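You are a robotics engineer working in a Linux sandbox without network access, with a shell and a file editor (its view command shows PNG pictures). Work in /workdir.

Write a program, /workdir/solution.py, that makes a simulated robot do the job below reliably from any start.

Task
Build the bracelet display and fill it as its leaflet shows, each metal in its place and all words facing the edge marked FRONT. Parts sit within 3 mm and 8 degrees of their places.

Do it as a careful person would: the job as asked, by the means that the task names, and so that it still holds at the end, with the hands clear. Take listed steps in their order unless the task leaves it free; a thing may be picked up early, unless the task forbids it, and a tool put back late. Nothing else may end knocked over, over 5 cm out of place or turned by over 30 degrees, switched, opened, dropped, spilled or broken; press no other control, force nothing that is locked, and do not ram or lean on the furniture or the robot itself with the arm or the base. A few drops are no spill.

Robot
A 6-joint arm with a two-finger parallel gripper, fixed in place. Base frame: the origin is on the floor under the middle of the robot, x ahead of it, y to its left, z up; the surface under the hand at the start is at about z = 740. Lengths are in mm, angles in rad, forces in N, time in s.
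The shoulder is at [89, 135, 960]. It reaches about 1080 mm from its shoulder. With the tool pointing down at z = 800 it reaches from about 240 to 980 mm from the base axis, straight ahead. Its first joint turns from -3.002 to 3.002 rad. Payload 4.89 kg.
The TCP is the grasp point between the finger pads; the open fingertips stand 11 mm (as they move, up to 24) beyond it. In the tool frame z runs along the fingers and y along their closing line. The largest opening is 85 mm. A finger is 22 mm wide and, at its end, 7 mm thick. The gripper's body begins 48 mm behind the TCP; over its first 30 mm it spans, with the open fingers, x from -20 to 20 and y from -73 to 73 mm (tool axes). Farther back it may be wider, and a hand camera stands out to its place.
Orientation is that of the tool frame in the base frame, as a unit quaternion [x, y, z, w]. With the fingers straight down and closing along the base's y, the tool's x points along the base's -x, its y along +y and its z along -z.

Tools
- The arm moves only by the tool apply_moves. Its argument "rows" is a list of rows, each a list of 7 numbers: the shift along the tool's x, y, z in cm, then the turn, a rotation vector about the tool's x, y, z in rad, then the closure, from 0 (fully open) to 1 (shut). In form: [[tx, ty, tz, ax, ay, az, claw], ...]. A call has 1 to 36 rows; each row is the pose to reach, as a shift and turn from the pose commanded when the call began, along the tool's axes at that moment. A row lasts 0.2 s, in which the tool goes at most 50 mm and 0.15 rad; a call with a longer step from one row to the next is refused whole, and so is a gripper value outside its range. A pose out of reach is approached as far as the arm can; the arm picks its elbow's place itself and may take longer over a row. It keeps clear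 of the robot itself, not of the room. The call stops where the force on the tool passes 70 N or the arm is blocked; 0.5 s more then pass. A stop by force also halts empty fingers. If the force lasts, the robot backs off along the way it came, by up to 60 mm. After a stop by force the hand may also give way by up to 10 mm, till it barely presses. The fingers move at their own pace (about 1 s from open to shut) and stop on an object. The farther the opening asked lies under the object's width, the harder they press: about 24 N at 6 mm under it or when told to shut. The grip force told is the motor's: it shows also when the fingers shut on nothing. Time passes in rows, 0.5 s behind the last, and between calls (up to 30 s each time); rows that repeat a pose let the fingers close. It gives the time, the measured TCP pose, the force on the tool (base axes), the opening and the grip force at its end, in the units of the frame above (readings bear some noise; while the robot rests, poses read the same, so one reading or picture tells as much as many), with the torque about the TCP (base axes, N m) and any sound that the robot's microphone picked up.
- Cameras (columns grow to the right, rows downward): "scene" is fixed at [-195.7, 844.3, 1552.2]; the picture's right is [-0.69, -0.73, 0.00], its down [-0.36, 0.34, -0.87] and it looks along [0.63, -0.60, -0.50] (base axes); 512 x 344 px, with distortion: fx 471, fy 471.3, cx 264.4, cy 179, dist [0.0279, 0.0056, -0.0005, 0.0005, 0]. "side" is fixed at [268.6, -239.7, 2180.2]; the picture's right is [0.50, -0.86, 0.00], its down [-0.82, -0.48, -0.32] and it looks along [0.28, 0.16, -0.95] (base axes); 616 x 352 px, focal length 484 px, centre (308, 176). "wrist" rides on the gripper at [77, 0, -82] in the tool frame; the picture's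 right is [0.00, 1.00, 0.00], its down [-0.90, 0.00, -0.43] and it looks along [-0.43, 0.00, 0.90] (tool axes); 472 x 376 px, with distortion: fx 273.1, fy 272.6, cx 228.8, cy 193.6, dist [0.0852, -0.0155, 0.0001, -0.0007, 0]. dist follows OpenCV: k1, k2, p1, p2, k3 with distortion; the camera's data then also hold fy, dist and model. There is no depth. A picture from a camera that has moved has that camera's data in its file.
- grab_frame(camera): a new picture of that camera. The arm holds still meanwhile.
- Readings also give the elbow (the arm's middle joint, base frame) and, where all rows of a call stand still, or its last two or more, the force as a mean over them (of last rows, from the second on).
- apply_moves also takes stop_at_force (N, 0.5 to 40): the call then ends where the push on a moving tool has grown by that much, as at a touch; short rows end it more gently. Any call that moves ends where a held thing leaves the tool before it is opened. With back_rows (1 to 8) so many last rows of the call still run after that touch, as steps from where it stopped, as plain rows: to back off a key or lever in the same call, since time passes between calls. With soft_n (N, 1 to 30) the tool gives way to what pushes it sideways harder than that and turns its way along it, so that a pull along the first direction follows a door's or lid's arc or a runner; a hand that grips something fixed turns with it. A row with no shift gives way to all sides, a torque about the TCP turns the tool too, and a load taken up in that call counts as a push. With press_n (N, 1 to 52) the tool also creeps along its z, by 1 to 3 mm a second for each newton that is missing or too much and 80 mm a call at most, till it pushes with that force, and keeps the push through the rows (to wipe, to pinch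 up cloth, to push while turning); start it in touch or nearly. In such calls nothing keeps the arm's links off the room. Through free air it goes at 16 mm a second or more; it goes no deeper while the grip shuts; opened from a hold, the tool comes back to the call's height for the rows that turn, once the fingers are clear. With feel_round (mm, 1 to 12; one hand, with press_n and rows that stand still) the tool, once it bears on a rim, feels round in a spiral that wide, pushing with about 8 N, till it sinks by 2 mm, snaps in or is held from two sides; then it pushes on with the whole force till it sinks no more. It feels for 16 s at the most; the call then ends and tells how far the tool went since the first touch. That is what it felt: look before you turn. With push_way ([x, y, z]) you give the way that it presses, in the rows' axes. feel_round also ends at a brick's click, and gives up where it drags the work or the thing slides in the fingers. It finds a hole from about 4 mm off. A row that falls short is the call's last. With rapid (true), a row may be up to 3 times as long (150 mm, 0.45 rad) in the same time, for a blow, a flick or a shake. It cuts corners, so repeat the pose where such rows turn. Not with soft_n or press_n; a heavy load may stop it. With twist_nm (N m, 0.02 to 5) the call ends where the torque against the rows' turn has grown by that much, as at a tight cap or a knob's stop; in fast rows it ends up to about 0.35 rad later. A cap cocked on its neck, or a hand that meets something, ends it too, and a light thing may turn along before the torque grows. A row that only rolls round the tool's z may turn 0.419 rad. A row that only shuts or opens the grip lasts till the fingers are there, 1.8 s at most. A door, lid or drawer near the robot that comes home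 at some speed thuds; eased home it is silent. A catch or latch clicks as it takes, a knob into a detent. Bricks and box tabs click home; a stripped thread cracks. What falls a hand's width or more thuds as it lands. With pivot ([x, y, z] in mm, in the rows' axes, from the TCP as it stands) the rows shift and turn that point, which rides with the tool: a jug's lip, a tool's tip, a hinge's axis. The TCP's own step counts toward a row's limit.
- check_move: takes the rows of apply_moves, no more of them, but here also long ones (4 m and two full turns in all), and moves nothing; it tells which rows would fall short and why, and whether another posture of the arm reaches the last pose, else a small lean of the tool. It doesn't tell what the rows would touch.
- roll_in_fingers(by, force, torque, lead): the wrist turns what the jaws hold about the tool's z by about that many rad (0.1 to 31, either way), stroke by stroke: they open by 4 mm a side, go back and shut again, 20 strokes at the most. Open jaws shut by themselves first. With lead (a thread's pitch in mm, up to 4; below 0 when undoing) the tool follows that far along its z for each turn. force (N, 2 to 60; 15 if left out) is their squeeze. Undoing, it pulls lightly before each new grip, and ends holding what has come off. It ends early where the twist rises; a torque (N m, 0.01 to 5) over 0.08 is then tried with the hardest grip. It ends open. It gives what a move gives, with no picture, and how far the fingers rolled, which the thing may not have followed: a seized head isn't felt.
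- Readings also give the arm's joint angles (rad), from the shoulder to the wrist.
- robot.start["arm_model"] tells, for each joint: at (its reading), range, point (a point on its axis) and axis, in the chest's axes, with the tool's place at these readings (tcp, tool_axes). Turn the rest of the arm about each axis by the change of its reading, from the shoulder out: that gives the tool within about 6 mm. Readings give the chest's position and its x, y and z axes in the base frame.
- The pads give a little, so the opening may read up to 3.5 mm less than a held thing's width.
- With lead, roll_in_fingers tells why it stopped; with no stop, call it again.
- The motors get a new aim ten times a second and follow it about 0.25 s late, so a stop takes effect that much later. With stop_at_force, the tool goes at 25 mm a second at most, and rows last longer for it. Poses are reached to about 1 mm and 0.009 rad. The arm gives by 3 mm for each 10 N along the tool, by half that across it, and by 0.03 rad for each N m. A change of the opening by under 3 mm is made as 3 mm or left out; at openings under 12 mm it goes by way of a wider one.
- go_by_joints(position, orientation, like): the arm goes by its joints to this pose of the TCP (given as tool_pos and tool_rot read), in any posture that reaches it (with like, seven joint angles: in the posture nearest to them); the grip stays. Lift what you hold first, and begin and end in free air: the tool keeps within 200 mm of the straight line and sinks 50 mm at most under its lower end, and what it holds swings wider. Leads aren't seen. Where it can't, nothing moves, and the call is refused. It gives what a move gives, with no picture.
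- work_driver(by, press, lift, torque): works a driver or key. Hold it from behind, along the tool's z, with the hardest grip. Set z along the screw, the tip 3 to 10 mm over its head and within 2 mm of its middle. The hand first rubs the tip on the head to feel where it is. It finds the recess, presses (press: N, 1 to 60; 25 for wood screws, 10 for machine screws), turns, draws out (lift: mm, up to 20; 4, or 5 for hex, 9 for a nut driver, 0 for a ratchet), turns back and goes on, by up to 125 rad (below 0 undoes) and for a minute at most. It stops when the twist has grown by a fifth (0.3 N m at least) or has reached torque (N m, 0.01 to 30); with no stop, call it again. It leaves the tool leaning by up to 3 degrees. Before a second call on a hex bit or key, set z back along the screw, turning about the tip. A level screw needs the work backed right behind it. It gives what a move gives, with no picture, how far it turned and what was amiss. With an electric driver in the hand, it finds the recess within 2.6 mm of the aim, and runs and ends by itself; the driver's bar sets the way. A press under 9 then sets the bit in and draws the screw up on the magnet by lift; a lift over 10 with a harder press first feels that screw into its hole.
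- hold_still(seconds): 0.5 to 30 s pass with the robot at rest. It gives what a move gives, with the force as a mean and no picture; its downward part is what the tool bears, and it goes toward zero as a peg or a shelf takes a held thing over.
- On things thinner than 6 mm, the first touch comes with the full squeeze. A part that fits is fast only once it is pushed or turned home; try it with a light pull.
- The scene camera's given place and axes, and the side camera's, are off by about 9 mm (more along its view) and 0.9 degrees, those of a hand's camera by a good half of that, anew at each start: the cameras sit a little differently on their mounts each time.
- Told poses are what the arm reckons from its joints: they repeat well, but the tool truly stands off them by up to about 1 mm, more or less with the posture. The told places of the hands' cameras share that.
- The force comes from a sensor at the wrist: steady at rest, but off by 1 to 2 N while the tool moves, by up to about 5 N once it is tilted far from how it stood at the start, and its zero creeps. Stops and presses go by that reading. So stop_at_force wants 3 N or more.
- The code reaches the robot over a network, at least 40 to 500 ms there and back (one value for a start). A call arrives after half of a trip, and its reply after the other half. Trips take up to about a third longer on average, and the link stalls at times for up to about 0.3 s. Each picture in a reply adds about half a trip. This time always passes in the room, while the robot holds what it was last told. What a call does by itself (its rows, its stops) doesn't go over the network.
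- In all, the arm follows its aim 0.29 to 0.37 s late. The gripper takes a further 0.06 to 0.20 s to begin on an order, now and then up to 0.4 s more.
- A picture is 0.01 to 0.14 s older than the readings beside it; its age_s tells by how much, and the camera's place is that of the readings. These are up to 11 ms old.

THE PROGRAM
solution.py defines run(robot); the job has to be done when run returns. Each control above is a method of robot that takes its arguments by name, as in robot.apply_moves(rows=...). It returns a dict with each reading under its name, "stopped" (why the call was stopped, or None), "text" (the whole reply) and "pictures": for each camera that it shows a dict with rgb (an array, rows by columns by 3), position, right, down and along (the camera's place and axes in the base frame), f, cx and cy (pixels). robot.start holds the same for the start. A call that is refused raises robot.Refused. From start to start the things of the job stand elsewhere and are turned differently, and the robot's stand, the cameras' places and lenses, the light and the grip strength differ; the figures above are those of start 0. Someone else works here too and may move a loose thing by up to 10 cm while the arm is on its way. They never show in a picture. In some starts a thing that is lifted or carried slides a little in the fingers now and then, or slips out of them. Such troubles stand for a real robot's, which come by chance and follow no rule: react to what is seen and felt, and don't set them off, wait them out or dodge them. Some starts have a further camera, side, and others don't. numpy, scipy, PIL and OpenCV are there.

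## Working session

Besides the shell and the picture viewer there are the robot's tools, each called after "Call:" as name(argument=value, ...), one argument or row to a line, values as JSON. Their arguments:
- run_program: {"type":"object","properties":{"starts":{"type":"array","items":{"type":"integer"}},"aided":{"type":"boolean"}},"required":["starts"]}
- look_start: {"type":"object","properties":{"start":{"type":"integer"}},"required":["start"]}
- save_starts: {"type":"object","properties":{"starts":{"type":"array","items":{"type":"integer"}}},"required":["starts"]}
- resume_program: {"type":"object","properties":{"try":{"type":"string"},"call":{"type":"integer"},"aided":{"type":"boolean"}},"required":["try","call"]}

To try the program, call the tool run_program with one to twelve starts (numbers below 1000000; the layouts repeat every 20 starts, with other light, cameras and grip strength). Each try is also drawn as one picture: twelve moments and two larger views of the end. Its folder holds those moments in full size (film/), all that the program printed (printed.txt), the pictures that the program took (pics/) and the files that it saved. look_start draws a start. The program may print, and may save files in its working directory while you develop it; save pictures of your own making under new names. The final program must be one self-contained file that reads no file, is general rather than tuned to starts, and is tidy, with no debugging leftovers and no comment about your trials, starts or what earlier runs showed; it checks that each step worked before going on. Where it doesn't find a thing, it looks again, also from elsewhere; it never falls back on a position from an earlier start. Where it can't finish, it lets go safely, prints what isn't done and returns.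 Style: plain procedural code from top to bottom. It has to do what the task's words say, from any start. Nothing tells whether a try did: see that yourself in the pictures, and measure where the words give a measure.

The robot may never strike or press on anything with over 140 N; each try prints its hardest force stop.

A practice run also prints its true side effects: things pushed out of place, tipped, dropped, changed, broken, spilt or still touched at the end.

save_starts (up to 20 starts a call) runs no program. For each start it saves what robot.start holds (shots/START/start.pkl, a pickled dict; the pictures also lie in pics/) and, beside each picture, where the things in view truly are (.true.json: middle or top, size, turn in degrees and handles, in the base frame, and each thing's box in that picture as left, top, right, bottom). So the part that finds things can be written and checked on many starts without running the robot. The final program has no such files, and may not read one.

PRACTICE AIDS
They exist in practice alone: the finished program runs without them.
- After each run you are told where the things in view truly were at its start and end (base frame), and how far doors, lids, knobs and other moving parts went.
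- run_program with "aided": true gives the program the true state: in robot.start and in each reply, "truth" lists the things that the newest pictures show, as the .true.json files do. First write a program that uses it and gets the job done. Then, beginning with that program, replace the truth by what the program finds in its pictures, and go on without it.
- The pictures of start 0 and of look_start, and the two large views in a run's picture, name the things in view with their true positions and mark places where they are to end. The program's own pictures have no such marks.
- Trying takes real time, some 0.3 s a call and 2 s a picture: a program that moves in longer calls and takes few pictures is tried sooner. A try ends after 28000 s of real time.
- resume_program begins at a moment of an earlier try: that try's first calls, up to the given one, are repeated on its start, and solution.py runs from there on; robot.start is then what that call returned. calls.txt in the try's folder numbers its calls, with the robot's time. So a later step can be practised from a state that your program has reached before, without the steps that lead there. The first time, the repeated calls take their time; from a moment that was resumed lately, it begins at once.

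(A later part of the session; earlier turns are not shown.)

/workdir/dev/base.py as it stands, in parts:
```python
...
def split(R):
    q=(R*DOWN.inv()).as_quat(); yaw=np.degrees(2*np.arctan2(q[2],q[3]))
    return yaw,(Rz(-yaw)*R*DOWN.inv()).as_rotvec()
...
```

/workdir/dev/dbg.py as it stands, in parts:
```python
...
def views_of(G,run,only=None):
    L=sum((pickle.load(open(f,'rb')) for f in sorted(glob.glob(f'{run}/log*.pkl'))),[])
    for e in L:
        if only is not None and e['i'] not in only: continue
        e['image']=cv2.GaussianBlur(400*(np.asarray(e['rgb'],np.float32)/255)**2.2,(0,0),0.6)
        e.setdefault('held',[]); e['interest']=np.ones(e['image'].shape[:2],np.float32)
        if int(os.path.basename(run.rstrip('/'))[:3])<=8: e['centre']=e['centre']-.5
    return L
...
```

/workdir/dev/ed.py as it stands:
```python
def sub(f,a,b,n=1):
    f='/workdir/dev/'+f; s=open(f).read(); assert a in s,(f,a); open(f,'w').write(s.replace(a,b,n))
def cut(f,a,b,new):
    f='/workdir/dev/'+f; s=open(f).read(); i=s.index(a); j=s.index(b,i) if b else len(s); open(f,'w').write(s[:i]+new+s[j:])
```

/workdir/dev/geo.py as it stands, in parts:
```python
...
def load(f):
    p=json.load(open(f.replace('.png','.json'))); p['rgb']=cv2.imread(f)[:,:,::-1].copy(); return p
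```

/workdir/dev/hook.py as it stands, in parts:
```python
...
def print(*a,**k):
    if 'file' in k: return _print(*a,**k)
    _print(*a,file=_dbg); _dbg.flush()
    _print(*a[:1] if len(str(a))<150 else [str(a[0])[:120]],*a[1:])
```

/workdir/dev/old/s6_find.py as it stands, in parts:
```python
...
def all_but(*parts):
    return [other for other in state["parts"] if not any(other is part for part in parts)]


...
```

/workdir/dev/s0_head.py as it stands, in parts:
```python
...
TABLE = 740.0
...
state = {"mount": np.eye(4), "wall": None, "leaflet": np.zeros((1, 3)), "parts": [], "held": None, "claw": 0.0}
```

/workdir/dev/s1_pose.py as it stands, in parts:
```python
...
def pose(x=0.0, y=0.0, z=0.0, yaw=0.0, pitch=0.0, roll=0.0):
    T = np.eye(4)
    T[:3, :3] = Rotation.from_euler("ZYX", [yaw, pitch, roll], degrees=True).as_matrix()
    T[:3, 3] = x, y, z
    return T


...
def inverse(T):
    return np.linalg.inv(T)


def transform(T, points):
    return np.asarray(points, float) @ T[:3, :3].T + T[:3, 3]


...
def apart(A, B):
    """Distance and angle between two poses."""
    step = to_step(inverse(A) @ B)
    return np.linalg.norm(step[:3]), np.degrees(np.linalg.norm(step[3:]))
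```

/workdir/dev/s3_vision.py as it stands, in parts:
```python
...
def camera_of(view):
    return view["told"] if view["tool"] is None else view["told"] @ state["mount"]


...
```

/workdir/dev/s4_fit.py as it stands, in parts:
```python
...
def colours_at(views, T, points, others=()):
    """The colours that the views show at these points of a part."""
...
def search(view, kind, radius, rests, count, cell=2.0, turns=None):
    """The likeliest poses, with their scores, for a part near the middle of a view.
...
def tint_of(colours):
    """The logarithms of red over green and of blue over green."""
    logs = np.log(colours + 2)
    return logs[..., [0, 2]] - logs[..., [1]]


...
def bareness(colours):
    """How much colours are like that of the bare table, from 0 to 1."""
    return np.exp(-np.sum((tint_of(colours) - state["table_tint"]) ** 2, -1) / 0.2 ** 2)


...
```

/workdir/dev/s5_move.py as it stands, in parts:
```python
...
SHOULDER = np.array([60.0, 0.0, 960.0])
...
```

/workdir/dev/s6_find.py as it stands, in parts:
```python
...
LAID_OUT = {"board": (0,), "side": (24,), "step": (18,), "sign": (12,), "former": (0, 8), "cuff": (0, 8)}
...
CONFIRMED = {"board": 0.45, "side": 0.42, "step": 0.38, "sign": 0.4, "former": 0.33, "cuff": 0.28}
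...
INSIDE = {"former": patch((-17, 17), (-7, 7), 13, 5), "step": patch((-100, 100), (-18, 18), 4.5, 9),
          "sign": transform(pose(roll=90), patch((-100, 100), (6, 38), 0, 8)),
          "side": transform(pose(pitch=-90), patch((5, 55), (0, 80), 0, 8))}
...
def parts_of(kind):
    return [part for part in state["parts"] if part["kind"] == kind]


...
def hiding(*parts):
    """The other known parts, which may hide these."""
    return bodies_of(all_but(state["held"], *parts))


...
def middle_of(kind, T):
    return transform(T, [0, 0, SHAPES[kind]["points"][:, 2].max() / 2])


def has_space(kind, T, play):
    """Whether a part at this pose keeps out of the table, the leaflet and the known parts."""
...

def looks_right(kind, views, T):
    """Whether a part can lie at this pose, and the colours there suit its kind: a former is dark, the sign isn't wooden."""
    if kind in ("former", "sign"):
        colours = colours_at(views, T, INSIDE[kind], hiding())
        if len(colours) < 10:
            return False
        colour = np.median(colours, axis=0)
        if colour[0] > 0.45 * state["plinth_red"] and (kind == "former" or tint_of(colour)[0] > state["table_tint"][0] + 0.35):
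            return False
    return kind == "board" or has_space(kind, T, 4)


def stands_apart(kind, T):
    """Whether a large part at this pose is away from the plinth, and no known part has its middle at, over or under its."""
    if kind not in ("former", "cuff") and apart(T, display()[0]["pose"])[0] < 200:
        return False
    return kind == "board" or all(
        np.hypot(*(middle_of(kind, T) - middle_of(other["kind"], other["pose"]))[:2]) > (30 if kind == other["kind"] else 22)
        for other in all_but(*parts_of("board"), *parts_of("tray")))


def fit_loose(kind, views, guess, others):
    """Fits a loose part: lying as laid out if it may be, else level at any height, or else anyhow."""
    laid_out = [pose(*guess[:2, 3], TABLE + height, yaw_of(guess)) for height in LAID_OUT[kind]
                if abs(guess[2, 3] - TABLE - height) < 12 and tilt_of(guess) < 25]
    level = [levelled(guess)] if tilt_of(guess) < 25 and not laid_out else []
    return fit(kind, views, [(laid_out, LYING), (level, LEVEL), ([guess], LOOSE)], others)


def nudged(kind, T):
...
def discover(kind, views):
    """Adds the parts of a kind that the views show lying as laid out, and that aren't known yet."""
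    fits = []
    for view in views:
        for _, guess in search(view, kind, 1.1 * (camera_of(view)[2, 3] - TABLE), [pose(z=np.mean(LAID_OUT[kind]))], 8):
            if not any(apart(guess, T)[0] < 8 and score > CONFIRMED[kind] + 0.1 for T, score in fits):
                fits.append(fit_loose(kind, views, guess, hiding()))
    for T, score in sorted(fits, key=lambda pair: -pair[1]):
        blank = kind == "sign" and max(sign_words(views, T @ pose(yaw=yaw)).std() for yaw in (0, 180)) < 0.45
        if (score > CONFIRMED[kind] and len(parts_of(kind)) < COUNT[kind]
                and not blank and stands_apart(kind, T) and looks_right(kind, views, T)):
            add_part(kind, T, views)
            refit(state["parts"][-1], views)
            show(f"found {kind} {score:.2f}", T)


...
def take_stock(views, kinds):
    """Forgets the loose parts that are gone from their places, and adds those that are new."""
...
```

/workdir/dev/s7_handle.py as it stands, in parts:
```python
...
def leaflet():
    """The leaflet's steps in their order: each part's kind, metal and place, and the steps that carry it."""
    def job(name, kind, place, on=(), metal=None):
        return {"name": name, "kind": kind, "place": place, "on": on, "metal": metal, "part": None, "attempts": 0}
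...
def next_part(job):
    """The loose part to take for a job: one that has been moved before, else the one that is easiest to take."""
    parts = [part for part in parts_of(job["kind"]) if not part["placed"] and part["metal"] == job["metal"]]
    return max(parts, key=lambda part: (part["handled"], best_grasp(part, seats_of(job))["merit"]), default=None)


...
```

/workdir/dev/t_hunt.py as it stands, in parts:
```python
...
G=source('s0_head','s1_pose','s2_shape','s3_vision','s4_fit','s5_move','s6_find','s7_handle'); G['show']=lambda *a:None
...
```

```bash
cd /workdir/dev; sed -n 301,600p s7*.py; cat build.sh mk.py t_d38.py
```

```text
            return False
        slide = (hand @ state["gripped"])[2, 3] - target[2, 3]
        aim = shifted(hand, *levelled(hand)[:3, :3] @ [x, y, 0])
        touched = touch_down(robot, aim, entry, 8 + max(slide, 0))
        show(f"  down {x} {y} {touched} slide {slide:.1f}", state["hand"], hand)
        height, allowed = state["hand"][2, 3] - hand[2, 3], max(entry / 2, 3.5)
        if touched and (height + slide < allowed or abs(height) < 2.5 or state["hand"][2, 3] < max(rims) - 0.7 * entry - 1):
            return True
        rims.append(state["hand"][2, 3] if touched else 0)
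        if state["held"]:
            move(robot, shifted(aim, z=entry + 22), 8)
    return False


def insert(robot, job):
    """Brings the held part into its place; tells whether it went home."""
    rims = [0]
    for offsets in ([(0, 0), (0, 0)], PROBES):
        target, room = best_target(seats_of(job))
        if room < -1:
            return False
        if offsets is PROBES:
            sight_seat(robot, job, shifted(target, z=15) @ inverse(state["in_hand"]))
        if lower(robot, best_target(seats_of(job))[0], ENTRY[job["kind"]], offsets, rims):
            return True
        if not state["held"]:
            return False
    return False


def release(robot, back=45):
    """Lets go and draws the hand back."""
    state["held"] = None
    grip(robot, state["opening"] + 8)
    move(robot, state["hand"] @ pose(z=back), 8)


def free_spot(length, width):
    """The middle of a bare patch of the table between the display and the robot, with room round it."""
    frame, points = state["table"] @ pose(-220, yaw=90), obstacles()
    ground = patch((-length / 2, length / 2), (-width / 2, width / 2), 0, 10)
    box = np.array([[[-length / 2, -width / 2, -99], [length / 2, width / 2, 0]]])

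    def merit(T):
        bare = np.nan_to_num(measure_at(state["front_views"], transform(T, ground), bareness)) > 0.3
        room = room_round(shifted(T, z=60), box, points, 9)
        return bare.mean() + min(room, 10) / 10 + room / 200 - apart(frame, T)[0] / 2000
    return max((frame @ pose(*place) for place in patch((-200, 200), (-60, 60), 0, 20)), key=merit)


def leaning_on_rim(T):
    """The pose into which the sign sinks when it is set on end into a slot of the tray at pose T."""
    foot, top = sorted(transform(T, [[-120, 0, 22], [120, 0, 22]]), key=lambda end: end[2])
    slot = pose(*foot, bearing(top - foot))
    return slot @ pose(pitch=12) @ inverse(slot) @ T


def resting_places(part):
    """Poses in which to put a part down meanwhile: upright, so that it can be set upright, and anyhow.

    The sign goes on the tray: into its holders, on end into a slot, or flat on the rails.
    """
    kind = part["kind"]
    if kind == "sign":
        tray = parts_of("tray")[0]["pose"]
        in_holders = [tray @ pose(0, 35, 12) @ turn for turn in SIGN_TURNS]
        upright, anyhow = in_holders[:2], in_holders[2:] + [tray @ pose(0, -92, 20, roll=-90) @ turn for turn in SIGN_TURNS]
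        on_end = [tray @ pose(0, y + 2 * way, 10, roll=15 * way) @ pose(22.1, 0, 128, pitch=-90) @ turn
                  for y, way, turn in product(TRAY_SLOT_Y, (1, -1), SIGN_TURNS)]
        return [upright, [T for T in on_end if best_grasp(part, upright, leaning_on_rim(T))["merit"] > -13], anyhow]
    spot = free_spot(*{"side": (230, 190), "step": (400, 90)}.get(kind, (110, 100)))
    spots = [spot @ pose(yaw=turn) for turn in ((0, 180) if kind == "step" else range(0, 360, 45))]
    rests = [shifted(rest, *-middle_of(kind, rest)[:2]) for rest in RESTS[kind]]
    upright, anyhow = [T @ rests[0] for T in spots], [T @ rest for T in spots for rest in rests[1:]]
    return [upright, [T for T in anyhow if best_grasp(part, upright, T)["merit"] > -100], anyhow]


def lay_flat(robot):
    """Lowers a step that stands on one end along the arc about that end; it swivels between the pads meanwhile."""
    start, pads = state["hand"], pose(z=10 - fingertip(state["opening"]))
    foot = min(transform(state["held"]["pose"], [[-128, 0, 0], [128, 0, 0]]), key=lambda end: end[2])
    arm = (start @ pads)[:3, 3] - foot
    length, rise = np.linalg.norm(arm), np.degrees(np.arctan2(arm[2], np.hypot(*arm[:2])))
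    poses = []
    for share in np.linspace(0, 1, 37)[1:]:
        place = (pose(*foot, bearing(arm), -3.5 - (rise - 3.5) * (1 - share)) @ pose(length))[:3, 3]
        hand = between(start, levelled(start), share)
        poses.append(shifted(hand, *(place - (hand @ pads)[:3, 3])))
    send(robot, poses, stop_at_force=25)
    if state["held"]:
        state["held"]["pose"] = state["held"]["last_held"] = pose(*foot[:2], TABLE, bearing(arm)) @ pose(128)


def put_down(robot, places):
    """Puts the held part down in the first of the lists of poses that the hand has room for, or else as it is."""
    part = state["held"]
    entry = 14 if part["kind"] == "sign" else 0
    for targets in filter(None, places):
        target, room = best_target(targets)
        if room > -1 and lower(robot, target, entry, PROBES if entry else PROBES[:2], [0]):
            break
        if not state["held"]:
            return
    else:
        travel(robot, raised(shifted(state["hand"], *(places[0][0][:2, 3] - state["hand"][:2, 3])), 25))
        for _ in range(5):
            if not creep(robot, shifted(state["hand"], z=-60), 2.0, 4):
                break
    on_end = state["held"] and abs(part["pose"][2, 0]) > 0.8
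    if on_end and part["kind"] == "step":
        lay_flat(robot)
    if on_end and part["kind"] == "sign":
        creep(robot, leaning_on_rim(part["pose"]) @ inverse(state["in_hand"]), 1.5, 8)
    if state["held"]:
        release(robot, 90 if on_end else 45)


# ---------------------------------------------------------------- the job

def leaflet():
    """The leaflet's steps in their order: each part's kind, metal and place, and the steps that carry it."""
    def job(name, kind, place, on=(), metal=None):
        return {"name": name, "kind": kind, "place": place, "on": on, "metal": metal, "part": None, "attempts": 0}
    sides = [job(f"{name} side", "side", pose(x, 0.4, PLINTH_HEIGHT)) for name, x in (("left", -SIDE_X), ("right", SIDE_X))]
    steps = [job(f"{name} step", "step", pose(0, y, z), sides) for name, y, z in (("lower", -57.5, 44), ("upper", 22.5, 80))]
    formers = [job(f"{name} former of the {step['name']}", "former", step["place"] @ pose(x, 0, STEP_THICKNESS), [step])
               for step in steps for name, x in zip(("left", "middle", "right"), PEG_X)]
    cuffs = [job(f"{metal} cuff on the {former['name']}", "cuff", former["place"], [former], metal)
             for former, metal in zip(formers, ("aluminium", "brass", "copper", "copper", "aluminium", "brass"))]
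    cuffs.sort(key=lambda cuff: cuff["metal"])
    return [*reversed(sides), *steps, *formers, *cuffs, job("sign", "sign", pose(0, 74.6, 115), sides)]


def is_done(job):
    return job["part"] is not None


def sits_within(job, part, distance, angle):
    """Whether a part is this near to a job's place."""
    kind, T = job["kind"], part["pose"]
    return any(np.linalg.norm(middle_of(kind, T) - middle_of(kind, place)) < distance and apart(T, place)[1] < angle
               for place in alike(kind, place_of(job)))


def next_part(job):
    """The loose part to take for a job: one that has been moved before, else the one that is easiest to take."""
    parts = [part for part in parts_of(job["kind"]) if not part["placed"] and part["metal"] == job["metal"]]
    return max(parts, key=lambda part: (part["handled"], best_grasp(part, seats_of(job))["merit"]), default=None)


def turn_over(robot, part):
    """Moves a part that can't go into its place directly to where it can be taken better.

    Where the hand has no way to take it, it is sought anew.
    """
    if part["kind"] == "sign":
        follow_tray(views_near(robot, transform(parts_of("tray")[0]["pose"], [0, 60, 0]), "tray", 40))
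    else:
        look_in_front(robot)
    places = resting_places(part)
    for i, targets in enumerate(places):
        if best_grasp(part, targets)["merit"] > -100:
            if pick(robot, part, targets):
                put_down(robot, places[i:])
            return
    part.update(fallen=part["handled"], last_held=part["pose"])


def judge(robot, job, part, hand):
    """Looks closely how a part sits, and ticks the job off if it sits well."""
    views, T = sight(robot, hand, job["kind"], 50), part["pose"]
    if not follow_display(views):
        find_display(robot)
    if tilt_of(T) < 12:
        seated = pose(*T[:2, 3], place_of(job)[2, 3], yaw_of(T))
        part["pose"], _ = fit(job["kind"], views, [([seated], SEATED), ([T], LOOSE)], hiding(part))
    part["placed"] = True
    found = refit(part, views)
    if found and job["kind"] not in ("cuff", "sign"):
        tell_way_up(part, views)
    elif found and job["attempts"] > 1:
        read_words(robot, part)
    part["placed"] = found and sits_within(job, part, *((2.3, 5.5) if job["attempts"] < 4 else (3, 8)))
    job["part"] = part if part["placed"] else None
    show(f"  placed {part['placed']}", part["pose"], place_of(job))


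def place_part(robot, job, part):
    """Picks a part, puts it in its place and looks how it sits."""
    if job["kind"] in ("cuff", "sign") and part["handled"] and not sits_within(job, part, 4, 10):
        read_words(robot, part)
    grasp = best_grasp(part, seats_of(job))
    if "hand" in grasp and sits_within(job, part, 4, 10):
        judge(robot, job, part, grasp["target"] @ grasp["hand"])
    if is_done(job):
        return
    if grasp["merit"] < -100 or tilt_of(part["pose"]) > 30:
        turn_over(robot, part)
        return
    sight_seat(robot, job, grasp["target"] @ grasp["hand"])
    if best_grasp(part, seats_of(job))["merit"] < -100 or not pick(robot, part, seats_of(job)):
        return
    if insert(robot, job):
        hand = state["hand"]
        release(robot)
        judge(robot, job, part, hand)
    elif state["held"]:
        put_down(robot, resting_places(part))


def review(jobs, views):
    """Takes back the steps whose parts aren't in their places any more; a part that carries others is in its place."""
    for job in reversed(jobs):
        carries = any(is_done(other) and any(job is carrier for carrier in other["on"]) for other in jobs)
        part = job["part"]
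        if part and not carries and in_sight(part, views):
            if not (refit(part, views) and sits_within(job, part, 3, 8)):
                part["placed"], job["part"] = False, None
            show(f"  final {job['name']} {part['placed']}", part["pose"], place_of(job))


def work_on(robot, job):
    """Makes one attempt at a step of the leaflet."""
    job["attempts"] += 1
    part = next_part(job)
    if part is None:
        survey(robot, SURVEY_SHIFTS[job["attempts"] % 3])
        job["attempts"] += 1
        return
    show(f"== {job['name']}", part["pose"])
    place_part(robot, job, part)
    if not is_done(job) and not part["fallen"]:
        grip(robot, 85)
        look_round(robot, part)


def inspect(robot, jobs):
    """Looks over the whole display."""
    grip(robot, 85)
    views = views_round(robot, display()[0]["pose"][:3, 3] + [0, 0, 50], [
        (0, -60, 0, 240, 0), (-60, 0, 0, 230, 15), (0, 60, 0, 240, 0), (40, 0, 0, 270, 0)])
    if follow_display(views) or find_display(robot):
        review(jobs, views)


def build(robot, jobs):
    """Works through the leaflet in its order, going back to any step that has come undone."""
    while True:
        fallen = [part for part in state["parts"] if part["fallen"]]
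        for part in fallen:
            hunt(robot, part)
        if fallen or all(map(is_done, jobs)):
            inspect(robot, jobs)
        job = next((job for job in jobs if not is_done(job)), None)
        if job is None or job["attempts"] >= 12:
            return
        work_on(robot, job)


def run(robot):
    note(robot.start)
    first = make_view(robot.start["pictures"]["wrist"])
    state["tool_in_camera"] = inverse(first["told"]) @ state["hand"] @ UPRIGHT
    jobs = leaflet()
    if find_plinth(robot):
        find_surroundings(robot)
        look_in_front(robot)
        for shift in SURVEY_SHIFTS:
            if any(len(parts_of(job["kind"])) < COUNT[job["kind"]] for job in jobs):
                survey(robot, shift)
        build(robot, jobs)
    missing = [job["name"] for job in jobs if not is_done(job)]
    print("Not done: " + "; ".join(missing) if missing else "The display is built and filled.")
#!/bin/bash
# usage: build.sh [extra files]; without any, the show(...) lines are stripped
cd /workdir/dev
cat s0_head.py s1_pose.py s2_shape.py s3_vision.py s4_fit.py s5_move.py s6_find.py s7_handle.py "$@" > ../solution.py
[ $# = 0 ] && sed -i '/^ *show(/d' ../solution.py
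python3 -m py_compile ../solution.py && rm -rf ../__pycache__ && wc -l ../solution.py
# mk.py [DROPS-literal] [run call]... : dev build with forced drops and/or resume snapshots (chosen by nearest hand pose)
from t_hunt import *
import subprocess
a=sys.argv[1:]; s=''
def snap(r,c):
    run=glob.glob('/workdir/runs/'+r)[0]; st,jobs=pickle.loads(pickle.load(open(run+'/snaps.pkl','rb'))[int(c)])
    sg=[p for p in st['parts'] if p['kind']=='sign']
    if sg and 'words' not in sg[0]:
        L=views_of(G,run.replace('027','026'),range(14,22)); k=next(i for i,e in enumerate(L) if any(p['kind']=='sign' for p in e['state']['parts'])); state.update(L[k]['state'])
        sg[0]['words']=strokes_of(sign_words(L[k-3:k],parts_of('sign')[0]['pose']))
    return pickle.dumps((st,jobs))
if a and a[0].startswith('{'): s+=f'DROPS={a.pop(0)}\n'
if a and a[0].startswith('['): s+=f'ONLY={a.pop(0)}\n'
if a: s+="RESUME=["+",".join(f"({c},{snap(r,c)!r})" for r,c in zip(a[::2],a[1::2]))+"]\n"
open('/workdir/dev/extra.py','w').write(s); subprocess.run(['/workdir/dev/build.sh','hook.py','extra.py'])
from t_hunt import *
L=views_of(G,'/workdir/runs/035_start38',range(10,16)); V=L[10:16]; state.update(L[15]['state']); discover('board',V); print(txt(parts_of('board')[0]['pose']),state['plinth_red'],state['table_tint'])
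for tgt in ((410,-672),(214,-477)):
  for v in V:
    for sc,g in search(v,'former',1.1*(camera_of(v)[2,3]-TABLE),[pose(z=4)],8):
        if np.hypot(*(g[:2,3]-tgt))<20:
            T,s=fit_loose('former',V,g,hiding()); c=np.median(colours_at(V,T,INSIDE['former'],hiding()),0); print(v['i'],'%.2f'%sc,txt(T),'%.2f'%s,c.round(),tint_of(c).round(2),'bare %.2f'%bareness(c),looks_right('former',V,T),stands_apart('former',T))
```

```bash
cd /workdir/dev; cat t_hunt.py; cat hook.py; cat ed.py; ls ../runs | tr '\n' ' '; df -h /workdir | tail -1
```

```text
# t_hunt.py RUN [k] : replays the k-th hunt of a run
from dbg import *
import time
G=source('s0_head','s1_pose','s2_shape','s3_vision','s4_fit','s5_move','s6_find','s7_handle'); G['show']=lambda *a:None
globals().update({k:v for k,v in G.items() if not k.startswith('__')})
def txt(T): return 'None' if T is None else '%.1f %.1f %.1f | %.1f %.1f %.1f'%(*T[:3,3],*Rotation.from_matrix(T[:3,:3]).as_euler('ZYX',degrees=True))
def cases(run):
    run=glob.glob('/workdir/runs/'+run)[0]; L=views_of(G,run); S=pickle.load(open(run+'/snaps.pkl','rb'))
    for n,s in S.items():
        st,jobs=pickle.loads(s); f=[p for p in st['parts'] if p['fallen']]
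        if not f: continue
        V=[e for e in L if e['n']>n][:4]
        if len(V)<4: continue
        state.clear(); state.update(st); part=f[0]; part.setdefault('last_held',part['pose']); state['parts']=all_but(part); follow_display(V)
        if part['kind'] in INSIDE and 'colour' not in part: part['colour']=np.median(colours_at(L[9:18],part['home'],INSIDE[part['kind']]),axis=0)
        key={'cuff':'wide cuff'}.get(part['kind'],part['kind'])
        known=[middle_of(p['kind'],p['pose']) for p in parts_of(part['kind'])]
        tr=[x for x in (V[-1]['truth'] or []) if key in x['name'] and not (key=='step' and 'stepped' in x['name']) and min([np.linalg.norm(k-x['centre']) for k in known]+[99])>15]
        yield n,part,V,[(x['centre'],x['yaw'],x['tilt']) for x in tr]
if __name__=='__main__':
  for r in sys.argv[1:]:
    for n,part,V,tr in cases(r):
        t=time.time(); T,s=fallen_pose(part,V); print(r,n,V[0]['i'],part['kind'],'%.2f'%s,txt(T),'mid',T is not None and middle_of(part['kind'],T).round(),'truth',tr,'%.0fs'%(time.time()-t))

# ---- dev hook
import pickle, time as _time, sys as _sys
_LOG=[]; _look=look; _run=run; _SN={}; _J=[None]; DROPS={}; RESUME=None; ONLY=None; _leaflet=leaflet
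def _flush(last=False):
    k=(len(_LOG)-1)//50
    if _LOG and (last or len(_LOG)%50==0):
        pickle.dump(_LOG[50*k:],open(f'log{k:02d}.pkl','wb'))
        for i in range(50*k,len(_LOG)): _LOG[i]=None
def look(robot):
    v=_look(robot); e={k:x for k,x in v.items() if k not in ('image','held','interest')}; e['rgb']=robot._pic['rgb']; e['truth']=robot._truth
    f=_sys._getframe(1); e['by']=f.f_code.co_name+'<'+f.f_back.f_code.co_name
    e['state']=pickle.loads(pickle.dumps(state)); e['n']=robot._n; _LOG.append(e)
    e['i']=len(_LOG)-1; _flush()
    return v
class _R:
    def __init__(s,r): s._r=r; s.start=r.start; s.Refused=r.Refused; s._n=0; s._truth=None; s._calls=open('trace.txt','w')
    def __getattr__(s,n):
        def f(**k):
            o=getattr(s._r,n)(**k); s._n+=1
            if n=='grab_frame' and k['camera']=='wrist': s._pic=o['pictures'][k['camera']]; s._truth=o.get('truth'); print(s._n,'look',len(_LOG),file=s._calls)
            elif 'tool_pos' in o:
                fr=_sys._getframe(1); names=[]
                while fr and len(names)<4:
                    if fr.f_code.co_name not in ('<genexpr>','follow','send','_send','<listcomp>'): names.append(fr.f_code.co_name)
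                    fr=fr.f_back
                print(s._n,'<'.join(names),len(k.get('rows',[])),k.get('stop_at_force',''),o['time'],o['tool_pos'],o['force'],o['grip_width'],o['finger_force'],(o['stopped'] or '')[:50],o.get('sound') or o.get('sounds') or '',file=s._calls)
                if o['stopped'] and 'as much as was asked' not in o['stopped']: show('STOP '+'<'.join(names)+' '+o['stopped'][:70])
            s._calls.flush()
            return o
        return f
_build=build; _work_on=work_on; _hunt=hunt; _travel=travel; _follow=follow
def build(robot,jobs): _J[0]=jobs; _build(robot,jobs)
def _snap(robot): _SN[robot._n]=pickle.dumps((state,_J[0])); show(f'snap {robot._n}')
def work_on(robot,job): _snap(robot); state['_job']=job['name']; _work_on(robot,job)
def hunt(robot,part): _snap(robot); _hunt(robot,part); _truths(robot,part)
def _truths(robot,part):
    t=robot._truth; t=t.get('things',t) if isinstance(t,dict) else t
    key={'side':'side','step':'step','sign':'sign','former':'former','cuff':'wide cuff'}[part['kind']]
    c=[x for x in t or [] if isinstance(x,dict) and key in x.get('name','')]
    m=middle_of(part['kind'],part['pose'])
    if c:
        x=min(c,key=lambda x:np.linalg.norm(np.array(x['centre'])-m)); show(f"  truth near {np.round(m)}: "+str({k:v for k,v in x.items() if k in ('centre','yaw','tilt')})[:160])
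_send=send; _carry=carry; _D={'t':None}; _rng=np.random.default_rng(0)
def carry(robot,target):
    job=[j for j in _J[0] if j['name']==state['_job']][0]; n=[j['name'] for j in _leaflet()].index(job['name']); _D['t']=None
    if DROPS.get(n) and np.linalg.norm((target-place_of(job))[:2,3])<8 and np.linalg.norm((target-state['held']['pose'])[:2,3])>60:
        lo,hi=DROPS.pop(n); _D['t']=(target,_rng.uniform(lo,hi))
    r=_carry(robot,target); _D['t']=None; return r
def send(robot,poses,**o):
    part=state['held']
    if part and _D['t']:
        target,dist=_D['t']; d=[np.linalg.norm((T@state['in_hand']-target)[:2,3]) for T in poses]
        k=next((i for i,x in enumerate(d) if x<=dist+.5),None)
        if k is not None:
            _D['t']=None; back=inverse(state['hand']@UPRIGHT); c=float(np.clip(1-(state['opening']+8)/85.3,0,1))
            k=max(k-1,0); P=list(poses[:k+3]); P+=[P[-1]]*2; P=P[:36]
            rows=[[*map(float,s[:3]/10),*map(float,s[3:]),state['claw'] if i<k else c] for i,s in enumerate(to_step(back@T@UPRIGHT) for T in P)]
            note(robot.apply_moves(rows=rows)); part['pose']=part['last_held']=state['hand']@state['in_hand']
            state['claw']=c; state['held']=None; part['fallen']=True; _send(robot,[state['hand']]*3)
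            show(f'TEST drop {part["kind"]} {dist:.0f} d',part['pose'],place_of([j for j in _J[0] if j['name']==state['_job']][0])); return False
    return _send(robot,poses,**o)
def leaflet(): return [j for i,j in enumerate(_leaflet()) if not ONLY or i in ONLY]
def run(robot):
    global _rng
    t=_time.process_time(); R=_R(robot); _p=robot.start.get('pictures',{}).get('wrist'); _rng=np.random.default_rng(int(np.asarray(_p['rgb']).sum()) if _p else int(abs(sum(robot.start['tool_pos']))*10))
    try:
        if RESUME:
            RS=min(RESUME,key=lambda r:np.linalg.norm(pickle.loads(r[1])[0]['hand'][:3,3]-robot.start['tool_pos'])); st,jobs=pickle.loads(RS[1]); state.update(st); [p.setdefault('last_held',p['pose']) for p in state['parts']]; R._n=RS[0]; build(R,jobs); print('left',[j['name'] for j in jobs if not is_done(j)][:1])
        else: _run(R)
    finally:
        _flush(len(_LOG)%50>0); pickle.dump(_SN,open('snaps.pkl','wb')); pickle.dump(state,open('state.pkl','wb')); print('cpu',round(_time.process_time()-t))
_dbg=open('dbg.txt','w')
def show(name, T=None, ref=None):
    if T is None: print(f"[{len(_LOG)-1}]",name,file=_dbg); return
    if ref is not None:
        D=inverse(ref)@T
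        if abs(yaw_of(D))>150: D=D@pose(yaw=180)
        T=D; name+=' d'
    import warnings; warnings.simplefilter('ignore')
    e=Rotation.from_matrix(T[:3,:3]).as_euler('ZYX',degrees=True)
    print(f"[{len(_LOG)-1}]",name,'%.1f %.1f %.1f | %.1f %.1f %.1f'%(*T[:3,3],*e),file=_dbg); _dbg.flush()
_print=print
def print(*a,**k):
    if 'file' in k: return _print(*a,**k)
    _print(*a,file=_dbg); _dbg.flush()
    _print(*a[:1] if len(str(a))<150 else [str(a[0])[:120]],*a[1:])
def sub(f,a,b,n=1):
    f='/workdir/dev/'+f; s=open(f).read(); assert a in s,(f,a); open(f,'w').write(s.replace(a,b,n))
def cut(f,a,b,new):
    f='/workdir/dev/'+f; s=open(f).read(); i=s.index(a); j=s.index(b,i) if b else len(s); open(f,'w').write(s[:i]+new+s[j:])
002_start1 003_start0 004_start0 005_start0 006_start1 007_start0 007_start10 007_start2 007_start3 007_start4 007_start5 007_start6 007_start7 007_start8 007_start9 008_start11 008_start12 008_start13 008_start14 008_start15 008_start16 008_start17 008_start18 008_start19 009_start3 010_start0 010_start3 011_start0 011_start1 011_start2 011_start3 012_start1 012_start2 012_start3 012_start4 012_start5 012_start6 012_start7 012_start8 012_start9 013_start0 013_start1 013_start2 013_start3 013_start4 013_start5 013_start6 013_start7 013_start8 013_start9 014_start10 014_start11 014_start12 014_start13 014_start14 014_start15 014_start16 014_start17 014_start18 014_start19 015_start2 015_start4 015_start7 015_start9 016_start0 016_start5 016_start7 017_start0 017_start7 018_start0 019_start10 019_start7 020_start21 020_start22 020_start23 020_start24 020_start27 020_start28 021_start0 021_start3 021_start5 021_start6 022_start11 022_start12 022_start16 022_start9 023_start9 024_start11 025_start25 025_start26 025_start29 025_start30 025_start31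 025_start32 026_start33 026_start34 026_start35 026_start36 027_start35 028_start35 029_start35 030_start12 030_start15 030_start17 030_start9 031_start12 031_start17 031_start9 032_start12 033_start17 034_start12 035_start37 035_start38 035_start39 035_start40 035_start45 035_start49 /dev/vda        252G   29G   54G  35% /
```

```bash
cd /workdir/dev; export OMP_NUM_THREADS=1 OPENBLAS_NUM_THREADS=1; time python3 t_d38.py; cat t_stock.py; cat rep.py ev.sh
```

```text
322.4 -710.1 739.8 | 45.0 -0.0 -0.0 61.07305908203125 [ 0.03 -0.35]
10 0.67 413.9 -671.5 746.1 | 58.6 -5.1 -0.9 0.44 [11.  8.  8.] [ 0.29 -0.03] bare 0.01 True True
11 0.54 409.2 -674.6 748.0 | 65.8 0.0 0.0 0.31 [11.  8.  8.] [ 0.29 -0.02] bare 0.01 True True
12 0.77 410.9 -671.5 748.0 | 45.3 0.0 0.0 0.82 [11.  8.  8.] [ 0.28 -0.04] bare 0.02 True True
14 0.91 413.5 -671.7 746.3 | 55.2 -4.3 -0.3 0.46 [11.  8.  8.] [ 0.28 -0.03] bare 0.01 True True
15 0.97 410.9 -671.5 748.0 | 45.2 0.0 0.0 0.82 [11.  8.  8.] [ 0.28 -0.05] bare 0.02 True True
14 0.57 213.9 -477.3 747.6 | 5.6 -4.4 2.1 0.56 [19. 18. 12.] [ 0.06 -0.37] bare 0.96 True True
# replays the survey of old runs (views 7-9 tray, 10-15 small parts): t_stock.py runs...
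from dbg import *
import time,re
G=source('s0_head','s1_pose','s2_shape','s3_vision','s4_fit','s5_move','s6_find','s7_handle'); globals().update({k:v for k,v in G.items() if not k.startswith('__')})
out=[]
G['show']=lambda n,T=None,r=None: out.append((n,T))
cal=pickle.load(open('cal.pkl','rb'))
for run in sum((sorted(glob.glob('/workdir/runs/'+r)) for r in sys.argv[1:]),[]):
    L=views_of(G,run); s=int(run.split('start')[1])%20; st=L[7]['state']; t0=time.time()
    P=st['parts'][0]['pose']; state.update(parts=[],mount=st['mount'],held=None,opening=85); add_part('plinth',P,[]); state['parts'][0]['placed']=True; out.clear()
    state["plinth_red"] = np.median(colours_at(L[:7], P, patch((-90, 90), (-70, 70), PLINTH_HEIGHT, 20))[:, 0])
    M=views_of(G,glob.glob(f'/workdir/runs/01[34]_start{s}')[0]); F=state['table']=pose(*P[:3,3],bearing(P[:,3]))
    state['table_tint']=np.median(tint_of(colours_at(M[:7],F,patch((-220,-150),(-120,120),0,10))),0)
    state['wall']=border(M[8:9],F@pose(y=-570),bareness,400,80,180)[1]
    state['leaflet']=transform(border(M[7:9],F@pose(220,yaw=-90),brightness,410,130,110)[1]@pose(roll=59), patch((-220, 220), (0, 330), 0, 12))
    take_stock(L[10:16],('board','former','cuff')); take_stock(L[7:10],('tray','side','step','sign'))
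    print(run[-12:],' '.join(n[6:] for n,T in out if n.startswith('found')),round(time.time()-t0))
    print(out[-1][0])
    J=leaflet(); o=[]; t0=time.time()
    for k in ('side','step','sign','former','cuff'):
        j=[x for x in J if x['kind']==k][0]
        for p in parts_of(k):
            g=best_grasp(p,alike(k,P@j['place'])); o.append(f"{k[:2]} m{g['merit']:.0f} r{g['room']:.0f} l{tilt_of(steadied(p['pose'])@g['hand']):.0f}/{tilt_of(g['hand']):.0f}")
    print('  ',' | '.join(o),round(time.time()-t0,1))
    for line in open(run+'/trace.txt'):
        if 'passed' in line or 'blocked' in line: print('   ',line[:200]); break
# rep.py runs : short report of the debug logs
import sys,glob,re
for run in sum((sorted(glob.glob('/workdir/runs/'+r),key=lambda x:(x[:17],int(x.split('start')[1].split('_')[0]))) for r in sys.argv[1:]),[]):
    L=open(run+'/dbg.txt').read().splitlines(); o=[]; job=''; seen={}; F={}
    for l in L:
        t=l.split('] ',1)[-1].strip(); i=l.split(']')[0][1:] if l.startswith('[') else ''
        n=[float(x) for x in re.findall(r'-?\d+\.\d+',t)]
        if t.startswith('=='):
            job=re.sub(r' -?\d.*','',t[3:]).replace(' of the','').replace(' on the','').replace(' step','').replace(' former',' f'); seen[job]=seen.get(job,0)+1
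        elif t.startswith(('missed','hunt','The ','placed False','STOP','TEST','truth','A move')) and 'built' not in t: o.append(f'{i} {job}: {t[:130]}')
        elif t.startswith('down') and (abs(n[-4])>2.5 or 'False' in t): o.append(f'{i} {job}: {t[:80]}')
        elif t.startswith('hold') and (max(map(abs,n[-6:-3]))>2 or max(map(abs,n[-3:]))>4.5 or n[0]<.2): o.append(f'{i} {job}: {t}')
        elif t.startswith('final') and 'False' in t: o.append(f'{i} {t}')
        elif t.startswith('display') and (n[0]<.28 or max(map(abs,n[1:3]))>2): o.append(f'{i} {job}: {t}')
        if t.startswith('placed True'): F[job]=n
        if t.startswith('final') and 'True' in t: F[t.split('True')[0]]=n
    F=list(F.values())
    print(run[14:],L[-2][:40],L[-1],'| max mm %.1f deg %.1f'%(max([sum(x*x for x in f[:3])**.5 for f in F]+[0]),max([max(map(abs,f[3:])) for f in F]+[0])),'| retries',{k:v for k,v in seen.items() if v>1})
    for x in o[:int(__import__('os').environ.get('N',14))]: print('    ',x)
#!/bin/bash
# ev.sh RUN [from-pattern] : event lines of a run
grep -E '==|slipped|way up|missed|placed|hunt [0-9]|down|grasp|STOP|TEST|tray|refused|Error|twisted' /workdir/runs/$1*/dbg.txt | sed -n "/${2:-.}/,\$p" | sed -e "s/ on the//; s/ former of the//; s/stopped in row//" | cut -c1-100 | head -${N:-50}
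real	0m13.907s
user	0m12.483s
sys	0m1.403s
```

```bash
cd /workdir/dev; export OMP_NUM_THREADS=1 OPENBLAS_NUM_THREADS=1; cat > t_fb.py <<'E'
from t_hunt import *
seen=set()
for run in sorted(glob.glob('/workdir/runs/0[1-3]*'),reverse=True):
    s=int(run.split('start')[1])
    try: st=pickle.load(open(run+'/state.pkl','rb'))
    except Exception: continue
    if s in seen or 'table_tint' not in st: continue
    F=[p['colour'] for p in st['parts'] if p['kind']=='former' and 'colour' in p]
    if not F: continue
    seen.add(s); state.update(st); F=np.array(F)
    print(s,s%20,'red %.0f'%st['plinth_red'],'table',np.round(st['table_tint'],2),'former',np.median(F,0).round(),np.median(tint_of(F),0).round(2),'spread',np.ptp(tint_of(F),axis=0).round(2),'bare max %.2f'%bareness(F).max(),'ratio %.2f'%(F[:,0].max()/st['plinth_red']))
E
python3 t_fb.py | sort -k2,2n
```

```text
0 0 red 48 table [-0.07 -0.35] former [6. 4. 4.] [ 0.18 -0.01] spread [0.04 0.1 ] bare max 0.03 ratio 0.20
40 0 red 64 table [ 0.06 -0.41] former [11.  7.  7.] [ 0.35 -0.07] spread [0.04 0.07] bare max 0.01 ratio 0.24
21 1 red 66 table [ 0.1  -0.45] former [10.  6.  5.] [ 0.37 -0.09] spread [0.06 0.12] bare max 0.02 ratio 0.21
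22 2 red 60 table [-0.05 -0.35] former [7. 5. 5.] [ 0.21 -0.  ] spread [0.05 0.03] bare max 0.01 ratio 0.15
23 3 red 76 table [ 0.11 -0.45] former [8. 5. 5.] [ 0.37 -0.09] spread [0.01 0.05] bare max 0.01 ratio 0.14
3 3 red 65 table [ 0.03 -0.32] former [6. 4. 4.] [0.28 0.03] spread [0.03 0.06] bare max 0.02 ratio 0.12
24 4 red 95 table [ 0.02 -0.34] former [10.  7.  7.] [0.29 0.  ] spread [0.04 0.08] bare max 0.02 ratio 0.14
25 5 red 72 table [-0.01 -0.4 ] former [8. 5. 5.] [ 0.25 -0.05] spread [0.05 0.13] bare max 0.01 ratio 0.17
45 5 red 100 table [-0.01 -0.33] former [13.  9. 10.] [0.27 0.02] spread [0.06 0.06] bare max 0.01 ratio 0.17
5 5 red 65 table [ 0.05 -0.47] former [7. 5. 4.] [ 0.31 -0.1 ] spread [0.04 0.1 ] bare max 0.01 ratio 0.15
26 6 red 51 table [-0.   -0.37] former [5. 3. 3.] [ 0.24 -0.04] spread [0.03 0.02] bare max 0.02 ratio 0.11
6 6 red 67 table [-0.08 -0.28] former [8. 6. 7.] [0.19 0.05] spread [0.03 0.06] bare max 0.02 ratio 0.15
27 7 red 48 table [-0.08 -0.28] former [4. 3. 4.] [0.15 0.05] spread [0.08 0.13] bare max 0.05 ratio 0.14
7 7 red 52 table [-0.03 -0.44] former [7. 5. 5.] [ 0.22 -0.11] spread [0.21 0.38] bare max 0.93 ratio 0.45
28 8 red 51 table [-0.07 -0.29] former [6. 5. 5.] [0.19 0.04] spread [0.04 0.07] bare max 0.02 ratio 0.18
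29 9 red 91 table [-0.06 -0.37] former [10.  8.  8.] [ 0.22 -0.05] spread [0.07 0.13] bare max 0.02 ratio 0.17
49 9 red 74 table [ 0.08 -0.4 ] former [9. 6. 6.] [ 0.34 -0.04] spread [0.06 0.09] bare max 0.01 ratio 0.22
9 9 red 70 table [ 0.05 -0.38] former [9. 6. 6.] [ 0.33 -0.05] spread [0.03 0.02] bare max 0.01 ratio 0.20
10 10 red 38 table [-0.08 -0.22] former [3. 3. 3.] [0.17 0.08] spread [0.05 0.07] bare max 0.03 ratio 0.11
30 10 red 51 table [ 0.08 -0.33] former [5. 3. 3.] [0.32 0.02] spread [0.06 0.11] bare max 0.02 ratio 0.13
11 11 red 90 table [-0.07 -0.33] former [12.  9.  9.] [ 0.22 -0.01] spread [0.05 0.15] bare max 0.02 ratio 0.17
31 11 red 47 table [ 0.05 -0.48] former [6. 4. 3.] [ 0.29 -0.15] spread [0.05 0.1 ] bare max 0.02 ratio 0.15
12 12 red 57 table [ 0.08 -0.43] former [6. 4. 3.] [ 0.33 -0.06] spread [0.06 0.12] bare max 0.02 ratio 0.13
32 12 red 104 table [ 0.   -0.31] former [12.  9.  9.] [0.28 0.02] spread [0.05 0.1 ] bare max 0.01 ratio 0.18
33 13 red 112 table [ 0.08 -0.38] former [14.  9.  9.] [ 0.36 -0.02] spread [0.08 0.1 ] bare max 0.01 ratio 0.21
34 14 red 69 table [-0.03 -0.44] former [8. 6. 5.] [ 0.24 -0.09] spread [0.04 0.06] bare max 0.01 ratio 0.19
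15 15 red 54 table [ 0.03 -0.41] former [7. 5. 4.] [ 0.29 -0.05] spread [0.02 0.06] bare max 0.02 ratio 0.16
35 15 red 73 table [-0.03 -0.38] former [10.  7.  7.] [ 0.24 -0.07] spread [0.03 0.08] bare max 0.02 ratio 0.17
16 16 red 92 table [ 0.1  -0.45] former [8. 5. 4.] [ 0.35 -0.06] spread [0.03 0.09] bare max 0.01 ratio 0.11
36 16 red 84 table [-0.03 -0.39] former [8. 6. 6.] [ 0.25 -0.04] spread [0.02 0.08] bare max 0.01 ratio 0.12
17 17 red 86 table [-0.13 -0.33] former [11.  9. 10.] [0.16 0.03] spread [0.04 0.06] bare max 0.01 ratio 0.18
37 17 red 48 table [-0.02 -0.31] former [6. 4. 4.] [ 0.26 -0.01] spread [0.06 0.09] bare max 0.03 ratio 0.15
38 18 red 61 table [ 0.03 -0.35] former [6. 4. 4.] [0.27 0.  ] spread [0.04 0.06] bare max 0.02 ratio 0.13
39 19 red 92 table [ 0.08 -0.47] former [12.  8.  6.] [ 0.37 -0.13] spread [0.04 0.09] bare max 0.01 ratio 0.19
```

```bash
cd /workdir/dev; export OMP_NUM_THREADS=1 OPENBLAS_NUM_THREADS=1; cat > t_rng.py <<'E'
from t_hunt import *
seen=set()
for run in sorted(glob.glob('/workdir/runs/0[1-3]*'),reverse=True):
    s=int(run.split('start')[1])
    try: S=pickle.load(open(run+'/snaps.pkl','rb')); st,jobs=pickle.loads(S[min(S)])
    except Exception: continue
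    if s%20 in seen or 'table' not in st or min(S)>200: continue
    seen.add(s%20); state.update(st); B=inverse(st['table']); o=''
    for ks in (('former',),('cuff',),('side','step','sign')):
        P=np.array([transform(B,p['pose'][:3,3]) for p in st['parts'] if p['kind'] in ks]); o+=f" {ks[0]} x {P[:,0].min():.0f}..{P[:,0].max():.0f} y {P[:,1].min():.0f}..{P[:,1].max():.0f}"
    Lf=transform(B,st['leaflet']); R=max(np.hypot(*(p['pose'][:2,3]-SHOULDER[:2])) for p in st['parts'])
    print(s,o,'| leaf x %.0f y %.0f..%.0f'%(Lf[:,0].min(),Lf[:,1].min(),Lf[:,1].max()),'wall %.0f'%transform(B,st['wall'][:3,3])[1],'reach %.0f'%R)
E
python3 t_rng.py
```

```text
49  former x 45..160 y -433..-217 cuff x -203..-24 y -398..-127 side x -101..131 y 303..335 | leaf x 189 y -219..222 wall -579 reach 931
45  former x 89..177 y -424..-201 cuff x -106..21 y -411..-231 side x -59..175 y 289..291 | leaf x 234 y -240..202 wall -591 reach 875
40  former x 48..146 y -430..-218 cuff x -225..-22 y -398..-217 side x -100..133 y 316..347 | leaf x 194 y -221..219 wall -576 reach 876
39  former x 70..167 y -444..-178 cuff x -189..-0 y -430..-163 side x -75..158 y 297..303 | leaf x 211 y -228..214 wall -588 reach 881
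38  former x -218..147 y -382..-202 cuff x -185..415 y -400..-107 side x -87..146 y 302..326 | leaf x 206 y -214..226 wall -561 reach 1088
37  former x 96..177 y -425..-166 cuff x -167..30 y -392..-162 side x -44..186 y 258..299 | leaf x 245 y -199..241 wall -549 reach 907
12  former x -126..161 y -447..-213 cuff x -185..-20 y -393..-139 side x -98..133 y 320..359 | leaf x 196 y -213..227 wall -573 reach 890
15  former x 45..147 y -395..-179 cuff x -210..-17 y -413..-193 side x -87..147 y 299..310 | leaf x 198 y -188..254 wall -576 reach 848
36  former x 53..167 y -415..-183 cuff x -178..-17 y -391..-184 side x -92..142 y 275..288 | leaf x 182 y -230..212 wall -569 reach 893
34  former x 46..145 y -399..-195 cuff x -226..-24 y -395..-176 side x -103..132 y 290..297 | leaf x 177 y -212..234 wall -576 reach 859
33  former x 41..116 y -451..-192 cuff x -233..-25 y -397..-231 side x -98..135 y 303..303 | leaf x 177 y -258..185 wall -576 reach 925
31  former x 52..149 y -363..-151 cuff x -186..-16 y -403..-151 side x -90..145 y 342..342 | leaf x 194 y -141..301 wall -543 reach 896
30  former x 65..178 y -432..-210 cuff x -190..6 y -389..-208 side x -62..169 y 314..349 | leaf x 219 y -211..230 wall -569 reach 949
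26  former x 49..133 y -414..-234 cuff x -216..-20 y -428..-213 side x -95..138 y 287..308 | leaf x 196 y -236..206 wall -593 reach 889
3  former x 80..153 y -405..-208 cuff x -194..13 y -386..-206 side x -66..168 y 326..331 | leaf x 212 y -190..254 wall -563 reach 901
28  former x 26..131 y -451..-188 cuff x -217..-22 y -428..-189 side x -105..129 y 288..297 | leaf x 191 y -221..219 wall -576 reach 870
27  former x 70..183 y -439..-149 cuff x -191..0 y -385..-112 side x -76..158 y 338..343 | leaf x 216 y -206..236 wall -564 reach 857
24  former x 62..166 y -469..-232 cuff x -159..411 y -412..-64 side x -75..158 y 306..319 | leaf x 203 y -278..168 wall -592 reach 1013
22  former x 32..135 y -395..-214 cuff x -247..-38 y -394..-197 side x -109..125 y 336..345 | leaf x 180 y -226..215 wall -575 reach 890
21  former x 11..169 y -445..-201 cuff x -223..-15 y -431..-130 side x -97..137 y 343..345 | leaf x 176 y -252..192 wall -585 reach 893
```

```bash
cd /workdir/dev; export OMP_NUM_THREADS=1 OPENBLAS_NUM_THREADS=1; mkdir -p old/ctx9; cp s*.py old/ctx9/; cat > e22.py <<'E'
from ed import *
sub('s6_find.py','''    fits = []
    for view in views:
        for _, guess in search(view, kind, 1.1 * (camera_of(view)[2, 3] - TABLE), [pose(z=np.mean(LAID_OUT[kind]))], 8):
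            if not any(apart(guess, T)[0] < 8 and score > CONFIRMED[kind] + 0.1 for T, score in fits):
                fits.append(fit_loose(kind, views, guess, hiding()))
''','''    rests = [pose(z=np.mean(LAID_OUT[kind]))]
    fits = [fit_loose(kind, views, guess, hiding())
            for view in views for _, guess in search(view, kind, 1.1 * (camera_of(view)[2, 3] - TABLE), rests, 8)]
''')
cut('s6_find.py','def looks_right','def fit_loose','''def looks_right(kind, views, T):
    """Whether a part can lie at this pose, and the colour there suits its kind.

    A former is dark and unlike the table; the sign isn't wooden.
    """
    if kind in ("former", "sign"):
        colours = colours_at(views, T, INSIDE[kind], hiding())
        if len(colours) < 10:
            return False
        colour = np.median(colours, axis=0)
        bright = colour[0] > 0.45 * state["plinth_red"]
        if kind == "former" and (bright or bareness(colour) > 0.4):
            return False
        if kind == "sign" and bright and tint_of(colour)[0] > state["table_tint"][0] + 0.35:
            return False
    return kind == "board" or has_space(kind, T, 4)


def may_be_laid_out(kind, T):
    """Whether a pose is not behind the leaflet, away from the plinth for a large part, and apart from the known parts."""
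    x, y, _ = transform(inverse(state["table"]), T[:3, 3])
    if x > 310 or (kind not in ("former", "cuff") and np.hypot(x, y) < 200):
        return False
    return kind == "board" or all(
        np.hypot(*(middle_of(kind, T) - middle_of(other["kind"], other["pose"]))[:2]) > (30 if kind == other["kind"] else 22)
        for other in all_but(*parts_of("board"), *parts_of("tray")))


''')
sub('s6_find.py','stands_apart(kind, T)','may_be_laid_out(kind, T)')
sub('s7_handle.py','''    """Makes one attempt at a step of the leaflet."""
    job["attempts"] += 1
    part = next_part(job)
    if part is None:
''','''    """Makes one attempt at a step of the leaflet. A part that is missing, or can't be taken at all, is sought anew."""
    job["attempts"] += 1
    part = next_part(job)
    if part is None or (job["attempts"] % 4 == 0 and not part["handled"]):
        state["parts"] = all_but(part)
''')
E
python3 e22.py
cat > t_sv.py <<'E'
# replays first surveys of runs
from t_hunt import *
out=[]
G['show']=lambda n,T=None,r=None: out.append((n,T))
for run in sum((sorted(glob.glob('/workdir/runs/'+r)) for r in sys.argv[1:]),[]):
    L=views_of(G,run,range(9,22)); k=next(i for i,e in enumerate(L) if 'front_views' in e['state'])
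    S=pickle.load(open(run+'/snaps.pkl','rb')); st,_=pickle.loads(S[min(S)])
    state.clear(); state.update(L[k+5]['state']); out.clear(); t=time.time()
    take_stock(L[k:k+6],('board','former','cuff')); take_stock(L[k+6:k+9],('side','step','sign'))
    d=[(p['kind'],round(min([np.linalg.norm((p['pose']-q['pose'])[:3,3]) for q in st['parts'] if q['kind']==p['kind'] and q['metal']==p['metal']]+[999]))) for p in state['parts']]
    print(run[-11:],' '.join(n[6:8]+n[-3:] for n,T in out if n.startswith('found')),[x for x in d if x[1]>2],round(time.time()-t),flush=True)
E
python3 t_sv.py '035*' '020*24'
```

```text
035_start37 bo.60 fo.84 fo.82 fo.80 fo.79 fo.78 fo.70 cu.71 cu.62 cu.55 cu.54 cu.51 cu.49 si.69 si.59 st.58 st.52 si.77 [] 58
035_start38 bo.58 fo.84 fo.82 fo.82 fo.82 fo.82 fo.82 cu.77 cu.75 cu.58 cu.56 cu.51 cu.33 si.69 si.58 st.62 st.53 si.71 [('former', 70), ('cuff', 208), ('cuff', 92)] 58
035_start39 bo.57 fo.80 fo.79 fo.79 fo.77 fo.76 fo.62 cu.70 cu.64 cu.51 cu.50 cu.44 si.63 si.54 st.56 st.54 si.56 [] 58
035_start40 bo.68 fo.77 fo.77 fo.77 fo.76 fo.76 fo.75 cu.67 cu.49 cu.48 cu.47 cu.45 cu.45 si.59 si.52 st.52 st.47 si.64 [] 69
035_start45 bo.58 fo.83 fo.80 fo.80 fo.79 fo.79 fo.78 cu.53 cu.46 cu.43 cu.42 cu.41 cu.39 si.64 si.54 st.55 st.55 si.65 [] 63Traceback (most recent call last):
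  File "/workdir/dev/t_sv.py", line 6, in <module>
    L=views_of(G,run,range(9,22)); k=next(i for i,e in enumerate(L) if 'front_views' in e['state'])
  File "/workdir/dev/dbg.py", line 27, in views_of
    if only is not None and e['i'] not in only: continue
                            ~^^^^^
TypeError: 'NoneType' object is not subscriptable
```

```bash
cd /workdir/dev; export OMP_NUM_THREADS=1 OPENBLAS_NUM_THREADS=1; cat >> t_sv.py <<'E'
    if len(sys.argv)==2:
        for p in parts_of('cuff'): print(p['metal'],txt(p['pose']),np.median(p['tints'],0).round(2))
E
python3 t_sv.py '035*38'; ls ../runs/035_start38 ; ls ../shots | tr '\n' ' '
```

```text
035_start38 bo.58 fo.84 fo.82 fo.82 fo.82 fo.82 fo.82 cu.77 cu.75 cu.58 cu.56 cu.51 cu.33 si.69 si.58 st.62 st.53 si.71 [('former', 70), ('cuff', 208), ('cuff', 92)] 50
brass 164.3 -573.3 740.1 | -86.5 0.0 -0.0 [ 0.39 -0.93]
copper 212.3 -477.2 740.0 | -174.3 0.0 -0.0 [ 0.94 -0.48]
aluminium 304.1 -550.6 748.1 | 27.3 -0.0 -0.0 [-0.02 -0.07]
brass 297.7 -685.6 748.1 | -135.2 0.0 -0.0 [ 0.51 -1.15]
aluminium 361.4 -622.0 748.2 | -134.8 0.0 -0.0 [ 0.02 -0.03]
copper 166.9 -707.6 748.0 | -80.7 -0.0 -0.0 [ 1.01 -0.52]
calls.txt
dbg.txt
film
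film.png
log00.pkl
log01.pkl
log02.pkl
log03.pkl
log04.pkl
log05.pkl
pics
printed.txt
snaps.pkl
solution.py
state.pkl
trace.txt
0 1 10 11 12 13 14 15 16 17 18 19 2 3 4 5 6 7 8 9 
```

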